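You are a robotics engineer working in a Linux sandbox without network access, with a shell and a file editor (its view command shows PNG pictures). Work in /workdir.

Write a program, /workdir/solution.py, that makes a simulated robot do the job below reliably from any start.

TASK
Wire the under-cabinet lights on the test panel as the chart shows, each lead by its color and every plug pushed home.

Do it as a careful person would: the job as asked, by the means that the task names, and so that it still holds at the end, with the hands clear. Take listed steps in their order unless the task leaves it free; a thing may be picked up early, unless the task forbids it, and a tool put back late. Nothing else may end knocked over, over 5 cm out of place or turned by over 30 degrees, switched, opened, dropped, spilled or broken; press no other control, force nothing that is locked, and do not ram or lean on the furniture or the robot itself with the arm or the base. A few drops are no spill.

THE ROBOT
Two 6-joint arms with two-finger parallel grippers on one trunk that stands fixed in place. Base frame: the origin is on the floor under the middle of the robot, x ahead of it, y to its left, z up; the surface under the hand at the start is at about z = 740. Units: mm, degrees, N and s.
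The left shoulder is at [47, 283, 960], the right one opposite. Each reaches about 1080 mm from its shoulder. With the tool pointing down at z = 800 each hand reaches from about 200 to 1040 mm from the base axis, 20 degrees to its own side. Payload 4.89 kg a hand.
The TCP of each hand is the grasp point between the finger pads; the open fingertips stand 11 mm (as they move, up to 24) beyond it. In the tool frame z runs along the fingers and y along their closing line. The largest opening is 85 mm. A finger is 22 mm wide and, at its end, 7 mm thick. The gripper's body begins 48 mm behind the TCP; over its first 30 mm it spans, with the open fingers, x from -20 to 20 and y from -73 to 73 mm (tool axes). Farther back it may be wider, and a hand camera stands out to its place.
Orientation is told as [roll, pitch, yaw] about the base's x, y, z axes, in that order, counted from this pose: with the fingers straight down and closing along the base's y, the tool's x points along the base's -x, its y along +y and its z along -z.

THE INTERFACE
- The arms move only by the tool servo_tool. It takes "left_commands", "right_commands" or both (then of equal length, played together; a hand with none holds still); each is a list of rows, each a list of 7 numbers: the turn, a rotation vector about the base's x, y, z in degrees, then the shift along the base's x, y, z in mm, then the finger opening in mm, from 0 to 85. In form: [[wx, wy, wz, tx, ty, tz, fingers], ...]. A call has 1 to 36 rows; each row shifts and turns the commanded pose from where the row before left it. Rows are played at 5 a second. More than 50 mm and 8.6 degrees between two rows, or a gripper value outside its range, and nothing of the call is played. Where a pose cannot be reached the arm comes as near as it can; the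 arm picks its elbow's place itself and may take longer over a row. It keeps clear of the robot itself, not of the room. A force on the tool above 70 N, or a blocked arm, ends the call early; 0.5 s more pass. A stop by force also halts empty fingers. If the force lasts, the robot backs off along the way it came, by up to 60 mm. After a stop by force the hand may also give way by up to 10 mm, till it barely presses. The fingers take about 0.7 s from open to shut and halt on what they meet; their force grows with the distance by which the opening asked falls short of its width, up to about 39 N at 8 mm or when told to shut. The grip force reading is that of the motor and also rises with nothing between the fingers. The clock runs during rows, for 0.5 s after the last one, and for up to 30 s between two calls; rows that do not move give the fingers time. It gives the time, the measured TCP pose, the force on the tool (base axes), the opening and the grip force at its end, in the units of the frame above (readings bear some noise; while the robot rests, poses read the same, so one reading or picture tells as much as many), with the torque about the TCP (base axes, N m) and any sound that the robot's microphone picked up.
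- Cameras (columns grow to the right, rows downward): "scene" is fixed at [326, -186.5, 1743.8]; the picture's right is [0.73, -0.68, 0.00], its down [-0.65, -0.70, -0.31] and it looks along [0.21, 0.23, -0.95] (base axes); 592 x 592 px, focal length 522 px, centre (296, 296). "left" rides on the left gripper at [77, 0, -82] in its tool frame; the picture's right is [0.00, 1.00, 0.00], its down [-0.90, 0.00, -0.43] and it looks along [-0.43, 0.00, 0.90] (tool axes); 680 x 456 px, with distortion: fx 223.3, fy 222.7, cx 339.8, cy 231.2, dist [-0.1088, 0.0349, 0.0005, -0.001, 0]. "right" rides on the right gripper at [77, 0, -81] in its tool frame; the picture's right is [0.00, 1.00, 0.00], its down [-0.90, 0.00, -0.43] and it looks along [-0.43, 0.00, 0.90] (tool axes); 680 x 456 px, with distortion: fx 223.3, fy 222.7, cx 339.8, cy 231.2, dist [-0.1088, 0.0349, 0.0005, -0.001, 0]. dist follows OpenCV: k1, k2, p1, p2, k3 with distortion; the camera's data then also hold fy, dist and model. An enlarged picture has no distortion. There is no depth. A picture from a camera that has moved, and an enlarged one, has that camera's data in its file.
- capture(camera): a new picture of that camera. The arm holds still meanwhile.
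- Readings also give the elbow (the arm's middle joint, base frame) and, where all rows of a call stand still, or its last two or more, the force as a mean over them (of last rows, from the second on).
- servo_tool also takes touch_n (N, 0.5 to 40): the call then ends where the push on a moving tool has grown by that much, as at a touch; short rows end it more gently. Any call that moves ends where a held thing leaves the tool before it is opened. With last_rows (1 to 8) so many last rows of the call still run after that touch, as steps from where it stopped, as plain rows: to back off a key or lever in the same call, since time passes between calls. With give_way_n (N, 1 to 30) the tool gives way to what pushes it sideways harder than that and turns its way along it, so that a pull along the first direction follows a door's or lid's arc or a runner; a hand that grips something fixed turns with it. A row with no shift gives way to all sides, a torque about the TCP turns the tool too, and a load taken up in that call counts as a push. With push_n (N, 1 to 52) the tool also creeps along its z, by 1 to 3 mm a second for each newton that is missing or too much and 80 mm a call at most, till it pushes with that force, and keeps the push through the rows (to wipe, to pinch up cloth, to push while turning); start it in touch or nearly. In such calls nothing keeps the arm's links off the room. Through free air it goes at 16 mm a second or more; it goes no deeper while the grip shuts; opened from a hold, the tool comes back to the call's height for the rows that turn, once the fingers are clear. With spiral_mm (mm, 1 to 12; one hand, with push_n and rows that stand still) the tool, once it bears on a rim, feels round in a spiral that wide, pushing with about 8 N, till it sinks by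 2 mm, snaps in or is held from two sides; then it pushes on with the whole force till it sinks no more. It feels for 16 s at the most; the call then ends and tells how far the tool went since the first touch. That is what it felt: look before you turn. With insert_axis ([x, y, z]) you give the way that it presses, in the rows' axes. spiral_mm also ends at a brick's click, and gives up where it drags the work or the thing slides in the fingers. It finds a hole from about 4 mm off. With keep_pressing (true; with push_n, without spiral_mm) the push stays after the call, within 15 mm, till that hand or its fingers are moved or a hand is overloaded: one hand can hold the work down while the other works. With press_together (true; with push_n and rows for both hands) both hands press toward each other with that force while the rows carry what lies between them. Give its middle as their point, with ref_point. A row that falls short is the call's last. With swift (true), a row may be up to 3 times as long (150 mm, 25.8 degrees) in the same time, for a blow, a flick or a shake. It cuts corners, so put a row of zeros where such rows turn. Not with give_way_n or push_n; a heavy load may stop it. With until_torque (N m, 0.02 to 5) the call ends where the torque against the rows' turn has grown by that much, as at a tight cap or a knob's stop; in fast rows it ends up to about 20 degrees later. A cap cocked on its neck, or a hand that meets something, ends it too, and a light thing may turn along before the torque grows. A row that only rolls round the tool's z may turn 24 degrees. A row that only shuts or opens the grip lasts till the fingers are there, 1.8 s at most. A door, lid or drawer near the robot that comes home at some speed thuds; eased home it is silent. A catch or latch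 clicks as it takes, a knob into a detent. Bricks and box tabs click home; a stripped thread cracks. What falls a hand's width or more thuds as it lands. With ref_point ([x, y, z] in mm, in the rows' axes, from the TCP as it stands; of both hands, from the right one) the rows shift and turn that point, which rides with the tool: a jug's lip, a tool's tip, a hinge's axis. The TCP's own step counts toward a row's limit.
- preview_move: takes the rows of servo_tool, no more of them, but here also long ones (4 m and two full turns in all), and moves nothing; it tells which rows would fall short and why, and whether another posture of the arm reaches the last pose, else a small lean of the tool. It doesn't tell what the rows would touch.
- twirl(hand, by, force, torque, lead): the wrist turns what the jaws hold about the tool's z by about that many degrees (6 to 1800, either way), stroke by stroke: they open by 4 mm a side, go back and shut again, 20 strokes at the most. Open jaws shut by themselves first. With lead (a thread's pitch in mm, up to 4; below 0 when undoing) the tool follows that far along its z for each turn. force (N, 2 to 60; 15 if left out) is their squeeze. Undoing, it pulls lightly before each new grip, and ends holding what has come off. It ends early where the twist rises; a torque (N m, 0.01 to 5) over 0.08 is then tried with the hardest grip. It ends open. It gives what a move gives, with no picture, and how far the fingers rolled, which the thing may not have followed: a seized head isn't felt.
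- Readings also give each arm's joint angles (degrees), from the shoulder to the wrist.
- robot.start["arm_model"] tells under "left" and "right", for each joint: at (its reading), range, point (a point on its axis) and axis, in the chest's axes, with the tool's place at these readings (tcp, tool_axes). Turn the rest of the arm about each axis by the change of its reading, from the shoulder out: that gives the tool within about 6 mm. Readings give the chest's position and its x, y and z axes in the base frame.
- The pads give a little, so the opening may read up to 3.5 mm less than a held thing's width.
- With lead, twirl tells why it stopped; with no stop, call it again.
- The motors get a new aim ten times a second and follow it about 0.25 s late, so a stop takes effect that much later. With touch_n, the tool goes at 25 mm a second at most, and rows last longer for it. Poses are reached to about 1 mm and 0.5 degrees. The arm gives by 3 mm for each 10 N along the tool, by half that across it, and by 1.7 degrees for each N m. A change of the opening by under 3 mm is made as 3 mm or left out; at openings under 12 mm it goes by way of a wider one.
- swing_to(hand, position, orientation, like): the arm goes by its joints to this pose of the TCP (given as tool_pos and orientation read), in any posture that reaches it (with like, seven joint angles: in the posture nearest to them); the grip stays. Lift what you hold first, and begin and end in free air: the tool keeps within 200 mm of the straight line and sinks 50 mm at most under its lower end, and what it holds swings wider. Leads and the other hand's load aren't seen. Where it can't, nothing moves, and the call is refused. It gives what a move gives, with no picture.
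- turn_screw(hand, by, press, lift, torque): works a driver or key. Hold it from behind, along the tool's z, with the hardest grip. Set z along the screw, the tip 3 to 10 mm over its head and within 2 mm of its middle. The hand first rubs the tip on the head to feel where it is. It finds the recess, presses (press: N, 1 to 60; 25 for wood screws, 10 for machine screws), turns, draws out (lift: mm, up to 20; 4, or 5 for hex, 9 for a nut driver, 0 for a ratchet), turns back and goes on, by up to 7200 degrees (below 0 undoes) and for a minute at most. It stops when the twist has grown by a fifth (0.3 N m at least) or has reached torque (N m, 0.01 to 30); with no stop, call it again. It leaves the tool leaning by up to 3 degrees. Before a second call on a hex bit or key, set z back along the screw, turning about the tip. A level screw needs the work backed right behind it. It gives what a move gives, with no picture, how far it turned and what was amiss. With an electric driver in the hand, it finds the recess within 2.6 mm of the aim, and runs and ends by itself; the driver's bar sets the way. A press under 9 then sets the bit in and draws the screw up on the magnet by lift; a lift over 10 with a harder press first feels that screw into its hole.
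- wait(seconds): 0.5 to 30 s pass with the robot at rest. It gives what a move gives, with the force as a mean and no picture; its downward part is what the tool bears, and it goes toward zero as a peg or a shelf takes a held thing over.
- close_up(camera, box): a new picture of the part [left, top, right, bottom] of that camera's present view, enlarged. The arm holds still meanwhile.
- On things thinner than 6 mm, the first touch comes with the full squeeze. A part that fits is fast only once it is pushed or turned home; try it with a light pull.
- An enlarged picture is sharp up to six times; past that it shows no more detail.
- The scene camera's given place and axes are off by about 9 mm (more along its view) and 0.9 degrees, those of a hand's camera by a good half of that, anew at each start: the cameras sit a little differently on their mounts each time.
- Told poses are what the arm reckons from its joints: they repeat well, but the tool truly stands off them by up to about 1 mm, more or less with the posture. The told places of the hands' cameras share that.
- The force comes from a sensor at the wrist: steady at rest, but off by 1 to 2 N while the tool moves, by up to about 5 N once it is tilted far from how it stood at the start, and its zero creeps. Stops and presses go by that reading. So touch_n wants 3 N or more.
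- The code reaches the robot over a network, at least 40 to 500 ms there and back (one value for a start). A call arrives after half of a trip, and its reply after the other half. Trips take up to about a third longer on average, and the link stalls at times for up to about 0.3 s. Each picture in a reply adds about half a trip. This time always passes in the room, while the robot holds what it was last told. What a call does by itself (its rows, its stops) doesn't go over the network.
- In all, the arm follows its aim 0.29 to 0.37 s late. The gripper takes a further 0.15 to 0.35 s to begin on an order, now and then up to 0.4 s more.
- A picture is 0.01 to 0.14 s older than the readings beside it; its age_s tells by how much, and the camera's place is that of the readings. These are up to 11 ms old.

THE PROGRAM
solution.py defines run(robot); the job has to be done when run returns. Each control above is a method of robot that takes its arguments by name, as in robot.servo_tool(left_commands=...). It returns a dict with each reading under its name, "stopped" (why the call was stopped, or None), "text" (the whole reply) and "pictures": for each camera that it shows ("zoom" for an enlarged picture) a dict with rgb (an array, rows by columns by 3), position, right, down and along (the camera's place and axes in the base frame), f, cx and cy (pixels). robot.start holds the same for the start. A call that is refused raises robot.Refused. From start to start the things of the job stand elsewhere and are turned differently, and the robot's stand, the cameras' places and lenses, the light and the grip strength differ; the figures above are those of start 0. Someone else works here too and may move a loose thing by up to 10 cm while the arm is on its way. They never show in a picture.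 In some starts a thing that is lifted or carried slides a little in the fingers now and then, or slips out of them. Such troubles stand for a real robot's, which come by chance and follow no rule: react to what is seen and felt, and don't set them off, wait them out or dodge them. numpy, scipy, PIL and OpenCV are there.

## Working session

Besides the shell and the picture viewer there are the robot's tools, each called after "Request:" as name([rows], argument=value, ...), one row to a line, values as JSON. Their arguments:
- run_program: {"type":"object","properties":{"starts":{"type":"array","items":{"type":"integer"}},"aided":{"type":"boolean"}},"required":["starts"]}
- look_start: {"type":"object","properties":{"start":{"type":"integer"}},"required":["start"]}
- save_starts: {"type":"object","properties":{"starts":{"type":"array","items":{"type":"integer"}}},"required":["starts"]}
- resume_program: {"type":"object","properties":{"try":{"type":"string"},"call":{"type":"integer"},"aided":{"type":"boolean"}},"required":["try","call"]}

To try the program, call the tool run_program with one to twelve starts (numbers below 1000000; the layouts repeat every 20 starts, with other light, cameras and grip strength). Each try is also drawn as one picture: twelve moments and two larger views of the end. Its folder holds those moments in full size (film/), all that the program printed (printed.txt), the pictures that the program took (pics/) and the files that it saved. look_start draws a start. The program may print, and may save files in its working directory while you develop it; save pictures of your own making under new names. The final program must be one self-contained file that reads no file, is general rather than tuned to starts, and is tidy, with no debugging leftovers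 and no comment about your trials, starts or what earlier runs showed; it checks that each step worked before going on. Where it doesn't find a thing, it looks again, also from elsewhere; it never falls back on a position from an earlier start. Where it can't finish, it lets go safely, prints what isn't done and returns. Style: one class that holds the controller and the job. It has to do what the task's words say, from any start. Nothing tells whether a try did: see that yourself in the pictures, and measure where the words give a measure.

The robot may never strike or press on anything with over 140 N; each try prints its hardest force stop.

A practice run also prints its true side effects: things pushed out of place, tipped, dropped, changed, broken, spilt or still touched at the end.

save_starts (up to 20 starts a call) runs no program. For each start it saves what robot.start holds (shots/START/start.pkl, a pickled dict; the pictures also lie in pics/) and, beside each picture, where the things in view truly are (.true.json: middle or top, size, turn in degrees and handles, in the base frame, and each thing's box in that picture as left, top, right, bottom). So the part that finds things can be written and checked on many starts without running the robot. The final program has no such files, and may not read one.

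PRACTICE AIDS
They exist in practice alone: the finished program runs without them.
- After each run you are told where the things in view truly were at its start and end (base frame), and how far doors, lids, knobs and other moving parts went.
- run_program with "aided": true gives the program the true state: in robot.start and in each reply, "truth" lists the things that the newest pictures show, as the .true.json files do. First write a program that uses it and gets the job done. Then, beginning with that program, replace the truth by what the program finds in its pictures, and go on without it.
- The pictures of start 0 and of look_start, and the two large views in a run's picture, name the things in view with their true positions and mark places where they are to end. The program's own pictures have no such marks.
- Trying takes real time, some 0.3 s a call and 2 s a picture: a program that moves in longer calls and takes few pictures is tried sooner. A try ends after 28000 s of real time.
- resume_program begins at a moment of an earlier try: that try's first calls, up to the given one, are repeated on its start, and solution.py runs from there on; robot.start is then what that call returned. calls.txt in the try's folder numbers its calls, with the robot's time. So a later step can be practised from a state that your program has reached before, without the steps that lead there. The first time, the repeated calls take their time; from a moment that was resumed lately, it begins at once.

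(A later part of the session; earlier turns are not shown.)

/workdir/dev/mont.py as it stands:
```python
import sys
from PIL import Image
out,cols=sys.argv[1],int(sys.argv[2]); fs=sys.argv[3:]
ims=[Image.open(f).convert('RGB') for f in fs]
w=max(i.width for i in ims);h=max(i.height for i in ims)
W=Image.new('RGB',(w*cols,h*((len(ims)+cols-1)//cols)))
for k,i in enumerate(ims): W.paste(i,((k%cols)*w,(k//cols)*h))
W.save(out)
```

```bash
cd /workdir && grep -v '^  ' runs/010_start28/log.txt | sed -n 1,90p | cut -c1-260; ls runs/011_start28 runs/011_start28/pics
```

```text
36 calib left True [ 6.685e+02  3.950e+01  7.398e+02 -1.000e-01] [ 0.4 -2.7 -5.7  0.4 -0.   0. ]
65 calib right True [6.687e+02 3.990e+01 7.395e+02 1.000e-01] [ 1.2  0.2 -9.6 -0.1 -0.  -0.1]
68 SURVEY 1 sb0 w  c3 [[-72, 97, 11], [-57, 15, 9]] | w  c3 [[-72, 197, -15], [-51, 278, -11]] | w  c2 [[-158, -305, 23], [-128, -383, 17]] | y  c2 [[-127, -128, 1], [-129, -45, 3]] | b  c2 [[-76, 143, 1], [-80, 60, -3]]
68 RELAY yellow [-299.  -87.] 0 left -97 to [-306, 390] -90
88 cord [ 0.5 -0.1]
109 SURVEY 2 sb1 w  c3 [[-56, 14, 9], [-72, 96, 11]] | w  c2 [[-72, 196, -15], [-50, 277, -11]] | w  c3 [[-157, -306, 23], [-128, -385, 17]] | y  c2 [[-121, 361, 5], [-126, 417, 1]] | b  c2 [[-76, 142, -1], [-80, 60, -3]]
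109 PLUG white [-128. -385.   17.] 17 right PANTRY
120 plug [-127.5 -385.1   17. ] [-126.8 -381.8   20.5] 0.96
148 SURVEY 3 sb0 w PANTRY c3 [[-153, -296, 35]] | w  c3 [[-57, 15, 9], [-72, 97, 11]] | w  c3 [[-72, 197, -15], [-51, 278, -9]] | y  c2 [[-127, 418, 1], [-121, 362, 5]] | b  c2 [[-77, 143, -1], [-80, 60, -3]]
148 PLUG white [-153. -296.   35.] 35 right 3
155 plug [-153.4 -295.6   35. ] [-151.9 -293.8   33.5] 0.94
184 SURVEY 4 sb0 w 3>PANTRY c3 [] | w  c3 [[-57, 15, 11], [-72, 97, 11]] | w  c3 [[-72, 196, -15], [-51, 278, -9]] | y  c2 [[-127, 418, 1], [-122, 362, 5]] | b  c3 [[-77, 143, -1], [-81, 60, -3]]
184 RELAY white [-234.   29.] 0 left -74 to [-306, -40] -90
203 cord [-0.5 -0.1]
221 SURVEY 5 sb0 w 3>PANTRY c3 [] | w  c2 [[-141, -9, -7], [-142, -73, 9]] | w  c2 [[-71, 195, -15], [-50, 276, -13]] | y  c2 [[-126, 416, -1], [-121, 360, 3]] | b  c2 [[-139, 56, -15], [-76, 142, -1]]
221 PLUG white [-141.   -9.   -7.] -7 left 1
229 plug [-141.5   -9.1   -7. ] [-141.7   -8.8   -8.5] 0.72
256 SURVEY 6 sb0 w 3>PANTRY c3 [] | w 1 c2 [[-132, -80, -27]] | w  c2 [[-71, 196, -15], [-50, 277, -11]] | y  c2 [[-126, 417, 1], [-121, 361, 5]] | b  c2 [[-76, 142, -1], [-139, 56, -15]]
256 PLUG white [-132.  -80.  -27.] -27 right RANGE
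269 plug [-131.5  -79.7  -27. ] [-130.8  -79.9  -28. ] 0.83
297 SURVEY 7 sb0 w 3>PANTRY c3 [] | w 1>RANGE c3 [] | w  c3 [[-72, 197, -15], [-51, 278, -11]] | y  c2 [[-127, 418, 1], [-122, 362, 5]] | b  c2 [[-76, 143, -1], [-139, 56, -13]]
297 RELAY white [-228.  278.] 0 left -96 to [-354, -10] -90
316 cord [0. 0.]
336 SURVEY 8 sb0 w 3>PANTRY c3 [] | w 1>RANGE c3 [] | w  c2 [[-186, 24, -7], [-190, -44, 7]] | y  c2 [[-126, 416, -1], [-121, 360, 5]] | b  c2 [[-139, 56, -13], [-76, 141, -3]]
336 PLUG white [-186.   24.   -7.] -7 left 2
343 plug [-186.2   23.8   -7. ] [-186.    24.5   -7.5] 0.81
371 SURVEY 9 sb0 w 3>PANTRY c3 [] | w 1>RANGE c3 [] | w 2 c2 [[-161, -78, -47]] | y  c2 [[-121, 361, 5], [-126, 417, 1]] | b  c2 [[-76, 142, -1], [-139, 56, -15]]
371 PLUG white [-161.  -78.  -47.] -47 right SINK
383 plug [-161.4  -77.7  -47. ] [-161.4  -77.9  -46. ] 0.85
414 SURVEY 10 sb0 w 3>PANTRY c3 [] | w 1>RANGE c3 [] | w 2>SINK c3 [] | y  c2 [[-126, 418, 1], [-121, 362, 5]] | b  c2 [[-76, 143, -1], [-139, 56, -13]]
414 RELAY black [-272.  149.] 0 left -130 to [-426, 20] -90
435 cord [-0.8  0.6]
449 SURVEY 11 sb1 w 3>PANTRY c3 [] | w 1>RANGE c3 [] | w 2>SINK c2 [] | y  c2 [[-126, 417, 1], [-121, 361, 5]] | b  c3 [[-249, -10, -13], [-249, 55, -13]]
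449 RELAY yellow [-300.  376.] 0 left -80 to [-270, 160] -90
466 cord [-0.5 -0.1]
486 SURVEY 12 sb0 w 3>PANTRY c3 [] | w 1>RANGE c3 [] | w 2>SINK c2 [] | y  c2 [[-101, 137, 11], [-150, 155, -83]] | b  c3 [[-248, -10, -11], [-249, 55, -13]]
486 RELAY yellow [-276.  169.] 0 left -84 to [-270, 160] -90
502 cord [-0.5 -0. ]
520 SURVEY 13 sb0 w 3>PANTRY c3 [] | w 1>RANGE c3 [] | w 2>SINK c2 [] | y  c2 [[-119, 197, -29], [-101, 130, 3]] | b  c3 [[-248, -10, -13], [-249, 55, -13]]
520 PLUG yellow [-119.  197.  -29.] -29 left SENSOR
529 plug [-118.6  196.9  -29. ] [-118.3  194.6  -23. ] 0.92
564 inspect [-18 155   0] [-27. 146.  -6.] 0.0
567 SURVEY 14 sb1 w 3>PANTRY c3 [] | w 1>RANGE c3 [] | w 2>SINK c2 [] | y  c2 [[-119, 196, -31], [-88, 125, 1]] | b  c3 [[-248, -11, -13], [-249, 55, -13]]
567 PLUG yellow [-119.  196.  -31.] -31 left SENSOR
576 plug [-118.6  195.9  -31. ] [-118.3  194.6  -23. ] 0.92
610 inspect [-18 155   0] [-27. 146.  -6.] 0.0
614 SURVEY 15 sb2 w 3>PANTRY c3 [] | w 1>RANGE c3 [] | w 2>SINK c2 [] | y  c2 [[-118, 197, -31], [-81, 125, 3]] | b  c3 [[-248, -10, -11], [-249, 55, -13]]
614 PLUG yellow [-118.  197.  -31.] -31 right SENSOR
628 plug [-117.6  196.9  -31. ] [-117.1  195.1  -24. ] 0.93
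666 inspect [-18 155   0] [-27. 146.  -6.] 0.0
669 SURVEY 16 sb3 w 3>PANTRY c4 [] | w 1>RANGE c3 [] | w 2>SINK c3 [] | y  c2 [[-117, 197, -31], [-77, 125, 7]] | b  c3 [[-249, -10, -11], [-249, 55, -13]]
669 RELAY yellow [-236.  107.] 12 left -24 to [-318, 160] -90
688 cord [0. 0.]
708 SURVEY 17 sb0 w 3>PANTRY c3 [] | w 1>RANGE c3 [] | w 2>SINK c2 [] | y  c2 [[-128, 182, -29], [-186, 86, -21]] | b  c3 [[-248, -10, -13], [-249, 55, -13]]
708 PLUG yellow [-128.  182.  -29.] -29 left SENSOR
716 plug [-127.6  181.9  -29. ] [-126.6  180.2  -24. ] 0.93
752 inspect [-18 155   0] [-27. 146.  -6.] 0.0
756 SURVEY 18 sb1 w 3>PANTRY c3 [] | w 1>RANGE c3 [] | w 2>SINK c2 [] | y  c2 [[-181, 75, -57], [-127, 182, -35]] | b  c3 [[-248, -10, -13], [-249, 55, -13]]
756 PLUG yellow [-127.  182.  -35.] -35 left SENSOR
764 plug [-126.6  181.9  -35. ] [-126.6  180.2  -29. ] 0.93
798 inspect [-18 155   0] [-27. 146.  -6.] 0.0
802 SURVEY 19 sb2 w 3>PANTRY c4 [] | w 1>RANGE c3 [] | w 2>SINK c2 [] | y  c2 [[-125, 183, -41], [-180, 72, -59]] | b  c3 [[-248, -10, -11], [-249, 55, -13]]
802 PLUG yellow [-125.  183.  -41.] -41 right SENSOR
816 plug [-124.6  182.9  -41. ] [-124.1  181.2  -36.5] 0.94
851 inspect [-18 155   0] [-27. 146.  -6.] 0.0
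855 SURVEY 20 sb3 w 3>PANTRY c4 [] | w 1>RANGE c3 [] | w 2>SINK c3 [] | y  c2 [[-125, 183, -43], [-180, 71, -59]] | b  c3 [[-249, -10, -11], [-249, 55, -13]]
855 RELAY yellow [-292.  188.] 12 left -69 to [-318, 160] -90
873 cord [0.5 0.2]
892 SURVEY 21 sb0 w 3>PANTRY c4 [] | w 1>RANGE c3 [] | w 2>SINK c2 [] | y  c2 [[-136, 183, -35], [-182, 89, -15]] | b  c3 [[-249, 55, -13], [-248, -10, -11]]
892 PLUG yellow [-136.  183.  -35.] -35 left SENSOR
900 plug [-135.5  182.9  -35. ] [-135.3  181.2  -29. ] 0.92
937 inspect [-18 155   0] [-27. 146.  -6.] 0.0
940 SURVEY 22 sb1 w 3>PANTRY c3 [] | w 1>RANGE c3 [] | w 2>SINK c2 [] | y  c3 [[-180, 76, -51], [-136, 183, -39]] | b  c3 [[-248, -10, -11], [-249, 55, -13]]
940 PLUG yellow [-136.  183.  -39.] -39 left SENSOR
949 plug [-135.5  182.9  -39. ] [-135.5  181.4  -32.5] 0.93
984 inspect [-18 155   0] [-27. 146.  -6.] 0.0
988 SURVEY 23 sb2 w 3>PANTRY c3 [] | w 1>RANGE c3 [] | w 2>SINK c2 [] | y  c2 [[-135, 184, -43], [-179, 75, -51]] | b  c3 [[-248, -10, -11], [-249, 55, -13]]
988 PLUG yellow [-135.  184.  -43.] -43 right SENSOR
1001 plug [-134.5  183.9  -43. ] [-133.8  182.2  -35.5] 0.93
1041 inspect [-18 155   0] [-27. 146.  -6.] 0.0
1044 SURVEY 24 sb3 w 3>PANTRY c4 [] | w 1>RANGE c3 [] | w 2>SINK c3 [] | y  c2 [[-134, 185, -43], [-180, 75, -53]] | b  c3 [[-249, -10, -11], [-249, 55, -13]]
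1044 RELAY yellow [-297.  181.] 12 left -68 to [-318, 160] -90
1063 cord [0. 0.]
1082 SURVEY 25 sb0 w 3>PANTRY c3 [] | w 1>RANGE c3 [] | w 2>SINK c2 [] | y  c37 [[-145, 190, -21], [-286, 108, -161]] | b  c3 [[-248, -10, -11], [-249, 55, -13]]
1082 RELAY yellow [-335.  198.] 0 left -120 to [-270, 160] -90
1092 cord None
1119 SURVEY 28 sb1 w 3>PANTRY c4 [] | w 1>RANGE c4 [] | w 2>SINK c2 [] | y  c39 [[-145, 190, -21], [-286, 109, -161]] | b  c2 [[-248, -9, -11], [-250, 55, -13]]
1119 RELAY yellow [-332.  192.] 0 left -129 to [-270, 160] -90
1136 cord None
1163 SURVEY 31 sb2 w 3>PANTRY c4 [] | w 1>RANGE c4 [] | w 2>SINK c2 [] | y  c26 [[-142, 191, -33], [-278, 107, -171]] | b  c2 [[-248, -9, -11], [-250, 55, -13]]
runs/011_start28:
calls.txt
e1.pkl
film
film.png
log.txt
pics
printed.txt
solution.py

runs/011_start28/pics:
319_left.json
319_left.png
320_right.json
320_right.png
323_zoom.json
323_zoom.png
324_zoom.json
324_zoom.png
325_zoom.json
325_zoom.png
328_zoom.json
328_zoom.png
329_zoom.json
329_zoom.png
330_zoom.json
330_zoom.png
```

```bash
cd /workdir && for d in runs/009* runs/010*; do echo $d $(grep -c spiral $d/log.txt) $(grep -c 'left the tool' $d/log.txt); done; grep -n -B8 -A6 spiral runs/010_start28/log.txt | sed -n 1,40p | cut -c1-330; sed -n 300,322p runs/010_start28/calls.txt
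```

```text
runs/009_start20 0 0
runs/009_start21 0 0
runs/009_start22 0 0
runs/009_start24 0 0
runs/009_start26 0 0
runs/009_start27 0 0
runs/010_start28 9 2
runs/010_start29 0 0
runs/010_start30 0 0
runs/010_start31 0 0
runs/010_start32 0 0
runs/010_start33 0 0
runs/010_start34 3 0
runs/010_start35 0 0
runs/010_start36 0 0
runs/010_start37 0 0
runs/010_start38 0 0
runs/010_start39 0 0
231-  530 l n4 [-121.0, 196.2, 34.7, 0.3, 0.1, -22.8] [0.6, 0.6, 0.9] gap 22.0 e1.7  
232-  532 l n13 [-120.9, 195.7, 24.3, 0.3, 0.1, -22.8] [0.3, 0.5, 1.1] gap 22.0 e12.3 {'touch_n': 3} stopped in row 7 (left hand): the force on the tool changed by as much as was asked; the commanded pose now lies on the row's line, as far along as th 
233-  534 l n2 [-120.0, 195.9, 25.3, -0.4, -0.1, -22.8] [0.1, 0.8, 0.2] gap 22.0 e0.6  
234-  536 l n3 [-120.0, 196.0, 25.3, -0.4, -0.1, -22.8] [0.4, 0.6, 0.2] gap 12.3 e0.7  
235-  539 l n11 [-36.5, 155.3, 49.3, -0.2, 0.0, 0.2] [0.3, 0.7, 0.9] gap 12.3 e0.6  
236-  540 l n3 [-27.8, 156.0, 49.4, -0.2, 0.0, 0.3] [-0.6, 0.7, 0.4] gap 12.3 e0.9  
237-  543 l n14 [-21.6, 155.0, 51.6, -0.3, 0.2, 0.2] [-3.7, 0.3, 6.0] gap 12.3 e12.3 {'touch_n': 20} stopped in row 11 (left hand): the force on the tool changed by as much as was asked; the commanded pose now lies on the row's line, as far along as t 
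238-  544 l n3 [-28.2, 155.5, 46.9, 0.0, -0.2, 0.3] [0.0, 0.3, 0.7] gap 12.3 e2.6  
239:  552 l n3 [-16.2, 154.6, 54.3, 0.7, 9.3, 0.2] [-1.5, -0.1, 1.6] gap 12.3 e13.8 {'push_n': 26, 'spiral_mm': 5, 'insert_axis': [np.float64(0.9999995366409099), np.float64(-0.0009626619165379343), 0]} the left tool went since the first touch: [6.3, -0.9, 7.7] stopped in row 3 (left hand): it sank and bears again, or is held fr
240-  554 l n8 [-44.6, 154.2, 84.8, 0.3, 0.1, 0.1] [-0.2, 0.4, 0.4] gap 12.3 e0.7  
241-  556 l n7 [-119.8, 195.3, 54.3, 0.1, 0.2, -22.9] [0.4, 0.1, 0.9] gap 12.3 e0.8  
242-  559 l n9 [-119.8, 195.1, 25.8, 0.1, 0.2, -22.9] [0.4, 0.6, 1.0] gap 12.3 e0.6 {'touch_n': 4} 
243-  560 l n3 [-119.7, 195.1, 25.8, 0.1, 0.2, -22.9] [-0.1, 0.3, 1.2] gap 22.4 e0.7  
244-  562 l n3 [-119.5, 194.4, 100.1, 0.1, 0.2, -22.9] [0.0, 0.2, 0.5] gap 22.4 e0.7  
245-  564 l n8 [15.6, 155.1, 124.3, -0.1, 0.0, -0.0] [-0.2, 0.2, 0.9] gap 22.4 e1.0  
--
252-  578 l n4 [-120.4, 195.0, 35.2, -0.1, 0.0, -23.2] [-0.1, 0.3, 1.0] gap 22.4 e0.9  
253-  580 l n13 [-120.0, 195.0, 24.1, -0.1, 0.0, -23.2] [-0.2, 0.2, 1.3] gap 22.4 e12.1 {'touch_n': 3} stopped in row 8 (left hand): the force on the tool changed by as much as was asked; the commanded pose now lies on the row's line, as far along as th 
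254-  581 l n2 [-119.9, 195.3, 25.2, -0.1, 0.0, -22.7] [0.2, 0.5, 1.1] gap 22.4 e0.4  
255-  583 l n3 [-120.5, 195.9, 25.1, -0.1, 0.0, -22.7] [0.1, 0.1, 1.0] gap 12.3 e0.7  
256-  586 l n11 [-37.1, 155.2, 48.5, 0.0, 0.0, 0.3] [0.1, 0.5, 0.9] gap 12.3 e0.6  
257-  588 l n3 [-27.9, 155.5, 48.9, 0.0, 0.0, 0.3] [0.1, 0.3, 0.8] gap 12.3 e0.5  
258-  590 l n14 [-22.6, 155.0, 51.1, -0.1, 0.3, 0.2] [-4.0, 0.1, 6.1] gap 12.3 e13.2 {'touch_n': 20} stopped in row 11 (left hand): the force on the tool changed by as much as was asked; the commanded pose now lies on the row's line, as far along as t 
259-  592 l n3 [-28.4, 156.1, 47.2, 0.2, -0.3, 0.2] [0.1, 0.4, 0.7] gap 12.3 e2.2  
260:  598 l n3 [-18.7, 154.6, 53.2, 0.8, 6.0, 0.2] [-3.1, 0.7, 3.3] gap 12.3 e11.1 {'push_n': 26, 'spiral_mm': 5, 'insert_axis': [np.float64(0.9999995366409099), np.float64(-0.0009626619165379343), 0]} the left tool went since the first touch: [4.9, -0.7, 6.3] stopped in row 3 (left hand): it sank and bears again, or is held fro
261-  600 l n8 [-44.7, 154.8, 84.8, -0.2, 0.2, 0.1] [0.7, 0.2, 0.3] gap 12.3 e0.4  
262-  603 l n7 [-119.6, 195.7, 54.3, -0.2, -0.1, -22.9] [0.3, 0.6, 0.4] gap 12.3 e1.0  
263-  605 l n9 [-119.9, 195.5, 25.7, -0.2, -0.1, -22.9] [-0.2, -0.4, 0.9] gap 12.3 e0.4 {'touch_n': 4} 
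264-  607 l n3 [-119.9, 195.5, 25.7, -0.2, -0.1, -22.9] [0.1, 0.4, 1.0] gap 22.4 e0.4  
265-  608 l n3 [-119.5, 195.7, 99.6, -0.2, -0.1, -22.9] [0.0, 0.6, 0.5] gap 22.4 e0.6  
266-  610 l n8 [15.6, 155.3, 125.3, -0.4, 0.1, 0.1] [0.1, -0.1, 0.9] gap 22.4 e0.8  
--
274-  630 r n4 [-120.3, 196.0, 35.9, -0.3, -0.2, -23.8] [-0.9, -0.5, 0.4] gap 21.7 e1.3  
275-  632 r n13 [-120.3, 195.8, 24.4, -0.3, -0.1, -23.9] [-0.7, -0.9, 0.7] gap 21.7 e12.5 {'touch_n': 3} stopped in row 8 (right hand): the force on the tool changed by as much as was asked; the commanded pose now lies on the row's line, as far along as t 
276-  633 r n2 [-119.5, 196.3, 25.4, -0.3, -0.1, -23.9] [-0.7, -0.9, -0.1] gap 21.7 e0.7  
277-  635 r n3 [-119.5, 196.3, 25.4, -0.3, -0.1, -23.9] [-0.5, -1.0, -0.1] gap 12.0 e0.7  
278-  638 r n11 [-37.2, 155.0, 49.6, 0.0, -0.1, -0.3] [-0.5, -0.5, -0.3] gap 12.0 e0.3  
279-  639 r n3 [-28.3, 155.1, 49.5, 0.0, -0.1, -0.3] [-0.6, -0.3, -0.2] gap 12.0 e0.3  
280-  642 r n14 [-21.4, 155.3, 52.2, -0.4, 0.0, -0.4] [-2.4, -1.9, 4.2] gap 12.0 e12.2 {'touch_n': 20} stopped in row 12 (right hand): the force on the tool changed by as much as was asked; the commanded pose now lies on the row's line, as far along as  
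281-  644 r n4 [-28.4, 155.4, 46.6, 0.3, -0.1, 0.2] [-0.8, -0.4, -0.1] gap 12.0 e2.9  
300 520.4 s close_up
301 520.6 s close_up
302 520.8 s close_up
303 520.9 s close_up
304 528.6 s servo_tool
305 528.7 s close_up
306 530.4 s servo_tool
307 532.5 s servo_tool
308 533.6 s servo_tool
309 535.6 s servo_tool
310 538.7 s servo_tool
311 538.8 s close_up
312 540.2 s servo_tool
313 543.1 s servo_tool
314 544.4 s servo_tool
315 551.6 s servo_tool
316 553.9 s servo_tool
317 556.1 s servo_tool
318 558.6 s servo_tool
319 560.3 s servo_tool
320 561.6 s servo_tool
321 563.9 s servo_tool
322 564.0 s close_up
```

```bash
cd /workdir && python dev/mont.py /tmp/m.png 3 runs/011_start28/pics/323_zoom.png runs/011_start28/pics/324_zoom.png runs/011_start28/pics/325_zoom.png; python -c "
from PIL import Image; i=Image.open('/tmp/m.png'); print(i.size); i.thumbnail((1400,700)); i.save('/tmp/m.png')"
```

```text
(2040, 455)
```

View /tmp/m.png

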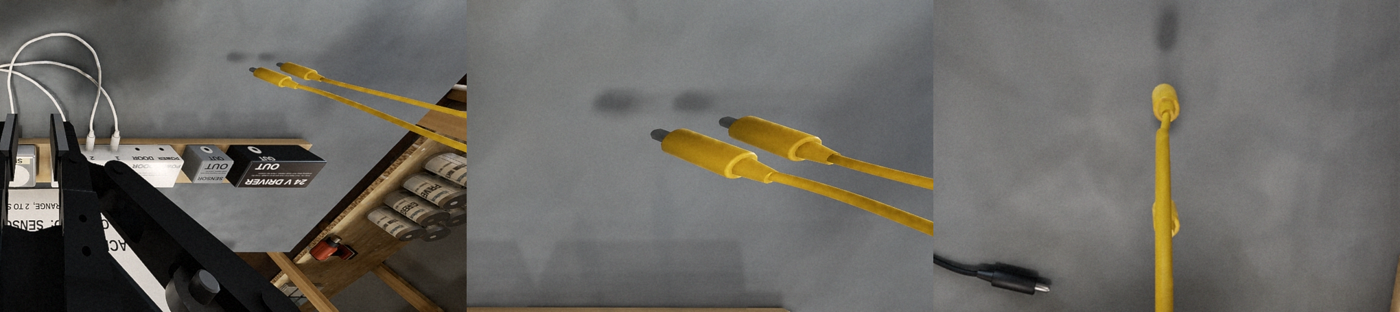

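```bash
cd /workdir && grep -v '^  ' runs/010_start34/log.txt | grep -v ' plug \| cord ' | sed -e 's/w [0-9]>[A-Z]* c[0-9]* \[\] | //g' | cut -c1-200 | sed -n 1,110p
```

```text
43 calib left True [6.698e+02 4.030e+01 7.394e+02 1.000e-01] [-2.7 -2.3 -0.1 -0.4 -0.2 -0.2]
80 calib right True [670.4  39.8 738.7  -0. ] [ 2.9 -0.8 -0.9  0.2 -0.2 -0.1]
84 SURVEY 1 sb0 w  c5 [[-68, -23, 1], [-64, -107, 1]] | w  c3 [[-76, 260, 15], [-108, 335, 21]] | w  c7 [[-61, -302, -31], [-107, -374, -37]] | y  c3 [[-102, -156, -27], [-131, -233, -27]] | b  c2 [[-
84 RELAY white [-232. -247.] 0 right -117 to [-426, -260] -90
124 SURVEY 2 sb1 w  c4 [[-68, -23, 3], [-65, -107, 1]] | w  c2 [[-77, 259, 15], [-109, 335, 23]] | w  c2 [[-258, -229, -9], [-265, -299, -1]] | y  c3 [[-103, -156, -27], [-132, -233, -27]] | b  c2 [[-
124 RELAY yellow [-273. -124.] 0 left -114 to [-342, 380] -90
174 SURVEY 3 sb2 w  c3 [[-68, -22, 3], [-66, -107, -1]] | w  c3 [[-77, 260, 15], [-109, 335, 21]] | w  c3 [[-259, -228, -7], [-265, -298, -1]] | y  c2 [[-173, 413, 1], [-176, 350, 3]] | b  c2 [[-100, 
174 PLUG white [-68. -22.   3.] 3 right 3
222 SURVEY 4 sb0 w 3 c3 [[-65, -108, 7]] | w  c3 [[-76, 260, 15], [-108, 335, 21]] | w  c2 [[-258, -229, -9], [-264, -299, -1]] | y  c2 [[-172, 412, -1], [-175, 350, 5]] | b  c2 [[-85, 154, 5], [-100,
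222 PLUG white [ -65. -108.    7.] 7 right PANTRY
268 SURVEY 5 sb0 w  c3 [[-77, 259, 15], [-108, 335, 21]] | w  c2 [[-258, -229, -7], [-265, -299, -1]] | y  c2 [[-172, 412, -1], [-175, 349, 3]] | b  c2 [[-85, 154, 5], [-100, 71, -11]]
268 RELAY white [-432. -264.] 0 right -85 to [-270, -20] -90
287 SURVEY 6 sb1 w  c2 [[-76, 260, 15], [-109, 335, 23]] | w  c3 [[-258, -229, -9], [-265, -299, -1]] | y  c2 [[-172, 413, 1], [-175, 350, 5]] | b  c2 [[-85, 154, 5], [-100, 72, -9]]
287 RELAY white [-433. -259.] 0 right -89 to [-270, -20] -90
307 SURVEY 7 sb2 w  c2 [[-77, 259, 15], [-109, 335, 23]] | w  c2 [[-258, -229, -7], [-265, -299, -1]] | y  c2 [[-173, 412, -1], [-175, 349, 3]] | b  c2 [[-86, 153, 3], [-100, 71, -11]]
307 RELAY white [-411. -218.] -12 right -140 to [-318, -20] -90
350 SURVEY 8 sb0 w  c2 [[-188, 44, 5], [-120, -46, 5]] | w  c2 [[-76, 260, 15], [-109, 335, 23]] | y  c2 [[-173, 413, 1], [-175, 350, 5]] | b  c2 [[-85, 154, 5], [-100, 72, -9]]
350 PLUG white [-188.   44.    5.] 5 right 1
394 SURVEY 9 sb0 w 1 c2 [[-102, -54, 9]] | w  c3 [[-77, 259, 15], [-109, 334, 21]] | y  c2 [[-172, 412, -1], [-175, 349, 3]] | b  c3 [[-86, 153, 3], [-100, 72, -9]]
394 PLUG white [-102.  -54.    9.] 9 right RANGE
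437 SURVEY 10 sb0 w  c2 [[-76, 260, 15], [-109, 335, 23]] | y  c2 [[-173, 412, -1], [-175, 350, 5]] | b  c3 [[-100, 72, -9], [-85, 154, 3]]
437 RELAY white [-253.  238.] 0 left -58 to [-342, -10] -90
482 SURVEY 11 sb0 w  c3 [[-170, 24, -7], [-180, -44, 7]] | y  c2 [[-173, 413, 1], [-175, 350, 3]] | b  c3 [[-86, 154, 3], [-101, 72, -9]]
482 PLUG white [-170.   24.   -7.] -7 left 2
557 SURVEY 14 sb0 w 2 c3 [[-150, -75, -33]] | y  c2 [[-173, 412, 1], [-175, 350, 5]] | b  c3 [[-86, 155, 3], [-100, 72, -9]]
557 PLUG white [-150.  -75.  -33.] -33 right SINK
605 SURVEY 15 sb0 y  c2 [[-173, 412, -1], [-175, 350, 5]] | b  c3 [[-85, 154, 3], [-100, 72, -9]]
605 RELAY black [-266.  131.] 0 left -107 to [-426, 20] -90
650 SURVEY 16 sb0 y  c2 [[-173, 413, 1], [-176, 350, 3]] | b  c3 [[-268, 54, -9], [-255, -9, 7]]
650 RELAY yellow [-349.  377.] 0 left -88 to [-270, 160] -90
671 SURVEY 17 sb1 y  c2 [[-173, 413, -1], [-175, 350, 3]] | b  c2 [[-267, 54, -9], [-255, -9, 5]]
671 RELAY yellow [-349.  380.] 0 left -91 to [-270, 160] -90
691 SURVEY 18 sb2 y  c2 [[-173, 413, 1], [-175, 350, 3]] | b  c2 [[-268, 54, -9], [-255, -9, 5]]
691 RELAY yellow [-329.  423.] -12 left 46 to [-318, 160] 90
749 SURVEY 20 sb0 y  c17 [[-138, 128, 1], [-258, 190, -33]] | b  c3 [[-256, -12, 3], [-267, 52, -9]]
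749 PLUG yellow [-258.  190.  -33.] -33 left SENSOR
775 SURVEY 21 sb1 y  c33 [[-139, 130, 5], [-279, 216, 145]] | b  c3 [[-268, 54, -9], [-255, -9, 7]]
775 RELAY yellow [-323.   98.] 0 left -54 to [-270, 160] -90
815 SURVEY 22 sb0 y  c10 [[-104, 141, -9], [-166, 203, 87]] | b  c2 [[-267, 54, -9], [-255, -9, 5]]
815 RELAY yellow [-284.  192.] 0 left -84 to [-270, 160] -90
831 SURVEY 23 sb1 y  c11 [[-166, 203, 87], [-105, 141, -9]] | b  c2 [[-268, 54, -9], [-256, -9, 5]]
831 RELAY yellow [-284.  192.] 0 left -81 to [-270, 160] -90
871 SURVEY 24 sb0 y  c7 [[-181, 201, 89], [-107, 143, -9]] | b  c3 [[-268, 54, -9], [-255, -9, 7]]
871 RELAY yellow [-276.  218.] 0 left -157 to [-270, 160] -90
891 SURVEY 25 sb1 y  c7 [[-181, 201, 89], [-107, 143, -9]] | b  c3 [[-268, 54, -9], [-255, -9, 7]]
891 RELAY yellow [-275.  219.] 0 left -155 to [-270, 160] -90
911 SURVEY 26 sb2 y  c9 [[-181, 201, 89], [-107, 143, -9]] | b  c2 [[-268, 54, -9], [-255, -9, 5]]
911 RELAY yellow [-289.  177.] -12 left -61 to [-318, 160] -90
927 SURVEY 27 sb3 y  c10 [[-107, 143, -9], [-181, 201, 89]] | b  c2 [[-268, 54, -9], [-255, -9, 5]]
927 RELAY yellow [-288.  177.] 12 left -61 to [-318, 160] -90
943 SURVEY 28 sb4 y  c7 [[-181, 201, 89], [-107, 143, -9]] | b  c3 [[-268, 54, -9], [-255, -9, 7]]
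943 RELAY yellow [-252.  152.] -24 left -13 to [-366, 160] -90
1001 SURVEY 30 sb0 y  c23 [[-263, 72, -45], [-325, 197, 103]] | b  c2 [[-255, -12, 3], [-264, 52, -7]]
1001 RELAY yellow [-431.  182.] 0 left -72 to [-270, 160] -90
1020 SURVEY 31 sb1 y  c43 [[-326, 197, 105], [-263, 71, -45]] | b  c2 [[-256, -10, 5], [-267, 54, -7]]
1020 RELAY yellow [-356.  101.] 15 left -108 to [-330, 160] -90
1052 SURVEY 33 sb2 y  c24 [[-264, 72, -45], [-325, 196, 103]] | b  c2 [[-255, -12, 3], [-265, 52, -7]]
1052 RELAY yellow [-366.  190.] -12 left -34 to [-318, 160] -90
1087 SURVEY 35 sb3 y  c22 [[-264, 72, -45], [-326, 197, 105]] | b  c2 [[-255, -12, 3], [-263, 52, -7]]
1087 RELAY yellow [-416.  202.] 14 left -171 to [-318, 160] -90
1125 SURVEY 37 sb4 y  c23 [[-264, 72, -45], [-326, 197, 105]] | b  c2 [[-255, -12, 3], [-263, 52, -7]]
1125 RELAY yellow [-348.  139.] -24 left -21 to [-366, 160] -90
1172 SURVEY 38 sb0 y  c6 [[-323, 69, -45], [-308, 146, 19]] | b  c2 [[-255, -9, 5], [-267, 52, 3]]
1172 RELAY yellow [-396.  229.] -6 left -33 to [-294, 160] -90
1188 SURVEY 39 sb1 y  c6 [[-323, 69, -47], [-308, 146, 17]] | b  c3 [[-255, -9, 7], [-267, 52, 3]]
1188 RELAY yellow [-396.  229.] -7 left -37 to [-294, 160] -90
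1208 SURVEY 40 sb2 y  c6 [[-323, 69, -47], [-308, 146, 19]] | b  c2 [[-267, 52, 3], [-255, -9, 5]]
1208 RELAY yellow [-382.  215.] -12 left -54 to [-318, 160] -90
1250 SURVEY 41 sb0 y  c11 [[-301, 179, 113], [-340, 71, -151]] | b  c4 [[-255, -10, 5], [-268, 52, 5]]
1250 RELAY yellow [-167.  158.] 0 left -123 to [-270, 160] -90
1268 SURVEY 42 sb1 y  c11 [[-301, 180, 113], [-340, 71, -151]] | b  c4 [[-255, -9, 7], [-268, 52, 5]]
1268 RELAY yellow [-167.  158.] 0 left -123 to [-270, 160] -90
1312 SURVEY 43 sb0 y  c3 [[-108, 106, -37], [-147, 188, -79]] | b  c2 [[-255, -9, 5], [-268, 53, 5]]
1312 RELAY yellow [-278.  158.] 0 left -90 to [-270, 160] -90
1352 SURVEY 44 sb0 y  c4 [[-100, 125, -25], [-144, 182, 67]] | b  c2 [[-255, -9, 5], [-268, 52, 5]]
1352 RELAY yellow [-270.  183.] 0 left -110 to [-270, 160] -90
1370 SURVEY 45 sb1 y  c4 [[-101, 125, -25], [-145, 181, 67]] | b  c2 [[-268, 52, 5], [-255, -9, 5]]
1370 RELAY yellow [-269.  184.] 0 left -116 to [-270, 160] -90
1410 SURVEY 46 sb0 y  c13 [[-196, 220, 107], [-102, 135, -17]] | b  c3 [[-255, -9, 5], [-268, 53, 5]]
1410 RELAY yellow [-287.  152.] 0 left -70 to [-270, 160] -90
1450 SURVEY 47 sb0 y  c6 [[-107, 135, -19], [-183, 198, 81]] | b  c2 [[-255, -10, 5], [-268, 52, 5]]
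1450 RELAY yellow [-281.  221.] 0 left -146 to [-270, 160] -90
1470 SURVEY 48 sb1 y  c7 [[-107, 135, -21], [-183, 198, 81]] | b  c2 [[-255, -9, 7], [-268, 52, 5]]
1470 RELAY yellow [-281.  222.] 0 left -139 to [-270, 160] -90
1489 SURVEY 49 sb2 y  c6 [[-107, 135, -19], [-183, 198, 81]] | b  c2 [[-268, 52, 5], [-255, -10, 5]]
1489 RELAY yellow [-239.  209.] -12 left -48 to [-318, 160] -90
1517 SURVEY 50 sb3 y  c6 [[-107, 135, -21], [-182, 199, 79]] | b  c2 [[-255, -9, 5], [-268, 52, 5]]
1517 RELAY yellow [-288.  176.] 12 left -77 to [-318, 160] -90
1557 SURVEY 51 sb0 y  c4 [[-233, 191, 97], [-281, 120, -153]] | b  c2 [[-255, -9, 7], [-268, 52, 5]]
1557 RELAY yellow [-122.   96.] 0 left -127 to [-270, 160] -90
1576 SURVEY 52 sb1 y  c4 [[-232, 191, 97], [-280, 120, -153]] | b  c3 [[-255, -9, 5], [-268, 53, 5]]
1576 RELAY yellow [-122.   97.] 0 left -122 to [-270, 160] -90
1618 SURVEY 53 sb0 y  c5 [[-198, 30, -125], [-169, 182, -87]] | b  c2 [[-255, -9, 5], [-268, 52, 5]]
1618 RELAY yellow [-288.  156.] 0 left -77 to [-270, 160] -90
1688 SURVEY 56 sb0 y  c1 [[-55, 23, 127]] | b  c2 [[-255, -9, 5], [-268, 52, 5]]
1698 SURVEY 57 sb1 y  c23 [[-282, 352, -177], [-212, 309, -127]] | b  c2 [[-255, -9, 5], [-268, 52, 5]]
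1698 RELAY yellow [-275.  482.] -2 left -94 to [-270, 160] -90
1745 SURVEY 60 sb2 y  c25 [[-213, 309, -127], [-282, 352, -177]] | b  c2 [[-256, -8, 7], [-269, 53, 9]]
1745 RELAY yellow [-283.  459.] 0 left -34 to [-270, 160] -90
1787 SURVEY 63 sb3 y  c26 [[-282, 352, -177]] | b  c2 [[-255, -9, 7], [-268, 52, 5]]
1787 RELAY yellow [-211.  325.] 12 left 1 to [-318, 160] 90
1835 SURVEY 66 sb4 y  c23 [[-212, 310, -127], [-282, 352, -177]] | b  c2 [[-255, -8, 7], [-269, 53, 9]]
1835 RELAY yellow [-206.  394.] -30 left -45 to [-390, 160] -90
1877 SURVEY 69 sb5 y  c31 [[-212, 310, -127], [-261, 471, 111]] | b  c2 [[-255, -8, 7], [-269, 53, 9]]
1877 RELAY yellow [-228.  415.] 38 left -44 to [-390, 160] -90
1906 SURVEY 71 sb6 y  c21 [[-282, 352, -175], [-212, 309, -125]] | b  c3 [[-268, 50, 3], [-255, -12, 3]]
1906 RELAY yellow [-231.  384.] -36 left -79 to [-390, 160] -90
1932 SURVEY 72 sb7 y  c26 [[-281, 352, -175], [-212, 306, -133]] | b  c2 [[-255, -9, 5], [-268, 52, 5]]
1932 RELAY yellow [-182.  361.] 36 left -82 to [-390, 160] -90
1974 SURVEY 73 sb0 y  c18 [[-183, 227, -39], [-411, 129, -133]] | b  c2 [[-268, 52, 5], [-255, -9, 5]]
```

```bash
cd /workdir && grep -v '^  ' runs/010_start28/log.txt | grep -v ' plug \| cord ' | sed -e 's/w [0-9]>[A-Z]* c[0-9]* \[\] | //g' | cut -c1-200 | awk '$1>1080' | head -60
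```

```text
1082 SURVEY 25 sb0 y  c37 [[-145, 190, -21], [-286, 108, -161]] | b  c3 [[-248, -10, -11], [-249, 55, -13]]
1082 RELAY yellow [-335.  198.] 0 left -120 to [-270, 160] -90
1119 SURVEY 28 sb1 y  c39 [[-145, 190, -21], [-286, 109, -161]] | b  c2 [[-248, -9, -11], [-250, 55, -13]]
1119 RELAY yellow [-332.  192.] 0 left -129 to [-270, 160] -90
1163 SURVEY 31 sb2 y  c26 [[-142, 191, -33], [-278, 107, -171]] | b  c2 [[-248, -9, -11], [-250, 55, -13]]
1163 RELAY yellow [-285.  210.] -16 left -172 to [-330, 160] -90
1225 SURVEY 34 sb0 y  c22 [[-195, 133, -73]] | b  c3 [[-248, -10, -11], [-249, 55, -13]]
1225 RELAY yellow [-324.  164.] 0 left -61 to [-270, 160] -90
1237 SURVEY 35 sb1 y  c35 [[-222, 214, -17], [-195, 133, -73]] | b  c3 [[-248, -10, -11], [-249, 55, -13]]
1237 RELAY yellow [-373.  121.] -1 left -98 to [-270, 160] -90
1275 SURVEY 38 sb2 y  c23 [[-195, 132, -73], [-223, 215, -15]] | b  c2 [[-249, -8, -11], [-250, 55, -13]]
1275 RELAY yellow [-293.  144.] -12 left -153 to [-318, 160] -90
1312 SURVEY 39 sb0 y  c3 [[-226, 226, -23], [-152, 151, 7]] | b  c3 [[-249, -10, -13], [-249, 55, -9]]
1312 RELAY yellow [-331.  112.] 0 left -68 to [-270, 160] -90
1324 SURVEY 40 sb1 y  c3 [[-226, 226, -23], [-153, 150, 7]] | b  c3 [[-248, -10, -11], [-250, 55, -9]]
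1324 RELAY yellow [-330.  113.] 0 left -69 to [-270, 160] -90
1359 SURVEY 41 sb0 y  c3 [[-103, 148, -17], [-180, 191, -69]] | b  c3 [[-248, -10, -11], [-249, 55, -9]]
1359 PLUG yellow [-103.  148.  -17.] -17 left DOOR
1396 SURVEY 42 sb0 y DOOR c4 [[-173, 187, 15]] | b  c3 [[-248, -10, -11], [-249, 55, -9]]
1396 PLUG yellow [-173.  187.   15.] 15 left SENSOR
1432 SURVEY 43 sb0 y SENSOR>DOOR c6 [] | b  c3 [[-248, -10, -11], [-249, 55, -9]]
1432 RELAY black [-424.   46.] 0 left -98 to [-270, 240] -90
1469 SURVEY 44 sb0 y SENSOR>DOOR c6 [] | b  c3 [[-103, 202, 9], [-109, 269, -13]]
1469 PLUG black [-109.  269.  -13.] -13 left DRIVER
1507 SURVEY 45 sb0 y SENSOR>DOOR c6 [] | b DRIVER c3 [[-99, 200, 17]]
1507 PLUG black [-99. 200.  17.] 17 left POWER
1547 inspect [ -18 -355    0] [ -13.8 -354.8    0. ] 0.97
1549 inspect [ -18 -260    0] [ -13.8 -259.8    0. ] 0.96
1550 inspect [ -18 -165    0] [ -14.2 -164.8    0. ] 0.97
1552 inspect [-18 -80   0] [-14.  -79.8   1. ] 0.94
1553 inspect [-18 -40   0] [-14.  -39.8   1. ] 0.96
1554 inspect [-18   0   0] [-13.8   0.2   1. ] 0.95
1563 inspect [-18  40   0] [-13.5  40.2   0. ] 0.96
1564 inspect [-18  80   0] [-14.   79.5  -4. ] 0.54
1566 inspect [-18 155   0] [-13.5 155.2   1. ] 0.95
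1567 inspect [-18 235   0] [-12.8 235.    2. ] 0.73
```

```bash
cd /workdir && awk '($1>=84&&$1<=124)||($1>=650&&$1<=691)||($1>=815&&$1<=830)||($1>=871&&$1<=890)' runs/010_start34/log.txt | grep -v SURVEY | cut -c1-250
```

```text
  84 r n10 [-151.7, -21.0, 490.7, 0.0, -0.2, 0.0] [0.1, -0.6, -0.4] gap 85.1 e2.1  
84 RELAY white [-232. -247.] 0 right -117 to [-426, -260] -90
  96 r n17 [-233.9, -247.7, 109.9, -0.2, 0.0, -116.8] [0.1, -1.5, -0.4] gap 16.5 e1.7  
  98 r n4 [-234.4, -248.1, 36.3, -0.2, 0.0, -116.7] [0.0, -0.6, 0.1] gap 16.5 e2.4  
  101 r n13 [-234.2, -247.8, 24.9, -0.2, 0.0, -116.7] [-0.4, -0.7, 0.6] gap 16.5 e13.0 {'touch_n': 3} stopped in row 8 (right hand): the force on the tool changed by as much as was asked; the commanded pose now lies on the row's line, as far along as
  102 r n2 [-232.5, -247.2, 26.1, 0.2, -0.3, -116.7] [-0.4, -0.8, -0.5] gap 16.5 e0.3  
  104 r n3 [-232.5, -247.2, 26.2, 0.2, -0.3, -116.2] [-0.3, -0.9, -0.4] gap 2.5 e0.3  
104 cord [0. 0.]
  110 r n22 [-211.3, -260.5, 285.8, 0.1, -0.1, -90.2] [0.0, -0.5, -0.2] gap 2.0 e0.7  
  116 r n28 [-426.0, -260.1, 35.6, 0.1, -0.1, -90.2] [0.4, -0.2, -0.2] gap 1.7 e8.4  right hand out of reach, approached as far as the arm can: row 27 (row 27: the arm would meet the robot's body; short by 9.0 mm and 0.0 degrees) 
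  118 r n3 [-426.0, -260.1, 35.7, 0.1, -0.1, -90.2] [0.6, -0.3, -0.2] gap 15.7 e0.1  
  120 r n3 [-426.1, -260.2, 101.1, 0.2, 0.0, -90.2] [-1.4, -1.1, -0.8] gap 15.7 e1.1  
  124 r n15 [-149.6, -20.1, 489.2, 0.0, -0.2, 0.1] [0.8, -1.1, -0.2] gap 15.7 e0.9  
124 RELAY yellow [-273. -124.] 0 left -114 to [-342, 380] -90
  650 l n15 [-150.1, -19.5, 489.0, -0.1, -0.1, 0.3] [-0.6, -0.3, 0.4] gap 16.5 e1.1  
650 RELAY yellow [-349.  377.] 0 left -88 to [-270, 160] -90
  663 l n15 [-348.4, 378.5, 109.2, -0.3, -0.2, -87.5] [-1.1, 0.0, 0.5] gap 16.0 e1.3  
  665 l n4 [-348.2, 378.6, 65.8, -0.3, -0.2, -87.4] [-0.7, 0.4, 1.0] gap 16.0 e29.9  left hand out of reach, approached as far as the arm can: row 2 (row 2: the arm would meet the robot's body; short by 6.0 mm and 0.0 degrees) 
  666 l n2 [-348.2, 378.4, 100.3, -0.2, -0.1, -87.4] [-0.8, -0.1, -0.2] gap 16.5 e0.4  
666 cord None
  671 l n16 [-149.6, -19.7, 490.2, 0.4, 0.2, 0.2] [-1.1, 0.4, -0.1] gap 16.0 e0.6  
671 RELAY yellow [-349.  380.] 0 left -91 to [-270, 160] -90
  683 l n15 [-348.3, 380.5, 110.1, 0.3, 0.1, -90.9] [-0.7, -0.1, 0.9] gap 16.0 e0.6  
  685 l n4 [-347.5, 381.1, 66.6, 0.3, 0.1, -90.9] [-0.4, -0.3, 1.2] gap 16.0 e30.6  left hand out of reach, approached as far as the arm can: row 2 (row 2: the arm would meet the robot's body; short by 6.0 mm and 0.0 degrees) 
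  687 l n2 [-347.8, 381.1, 99.8, 0.4, 0.1, -90.8] [-0.7, -0.3, 0.0] gap 16.0 e0.3  
687 cord None
  691 l n16 [-149.5, -19.6, 490.2, 0.2, -0.2, -0.3] [-1.4, 0.7, 0.6] gap 16.0 e0.7  
691 RELAY yellow [-329.  423.] -12 left 46 to [-318, 160] 90
  815 l n15 [-148.9, -19.5, 489.4, 0.1, -0.1, 0.0] [-1.6, 0.3, 0.0] gap 16.5 e1.3  
815 RELAY yellow [-284.  192.] 0 left -84 to [-270, 160] -90
  827 l n13 [-282.8, 191.8, 109.2, 0.1, -0.2, -84.1] [-1.3, 0.3, 0.6] gap 16.5 e1.2  
827 cord None
  871 l n15 [-149.7, -20.0, 489.2, 0.2, 0.3, 0.0] [-1.7, -0.3, -0.1] gap 16.0 e0.8  
871 RELAY yellow [-276.  218.] 0 left -157 to [-270, 160] -90
  885 l n22 [-275.1, 218.2, 109.2, 0.2, 0.1, -157.0] [-1.3, 0.1, 0.8] gap 16.0 e1.6  
885 cord None
```

```bash
cd /workdir && python - <<'E'
import cv2,numpy as np
ims=[cv2.imread(f'runs/010_start34/sv{n:02d}.png')[0:510,100:560] for n in (20,22,24,30,38,43,44,47)]
im=np.vstack([np.hstack(ims[:4]),np.hstack(ims[4:])]); cv2.imwrite('/tmp/m.png',cv2.resize(im,None,fx=.8,fy=.8,interpolation=cv2.INTER_AREA))
E
```

```text
(no output)
```

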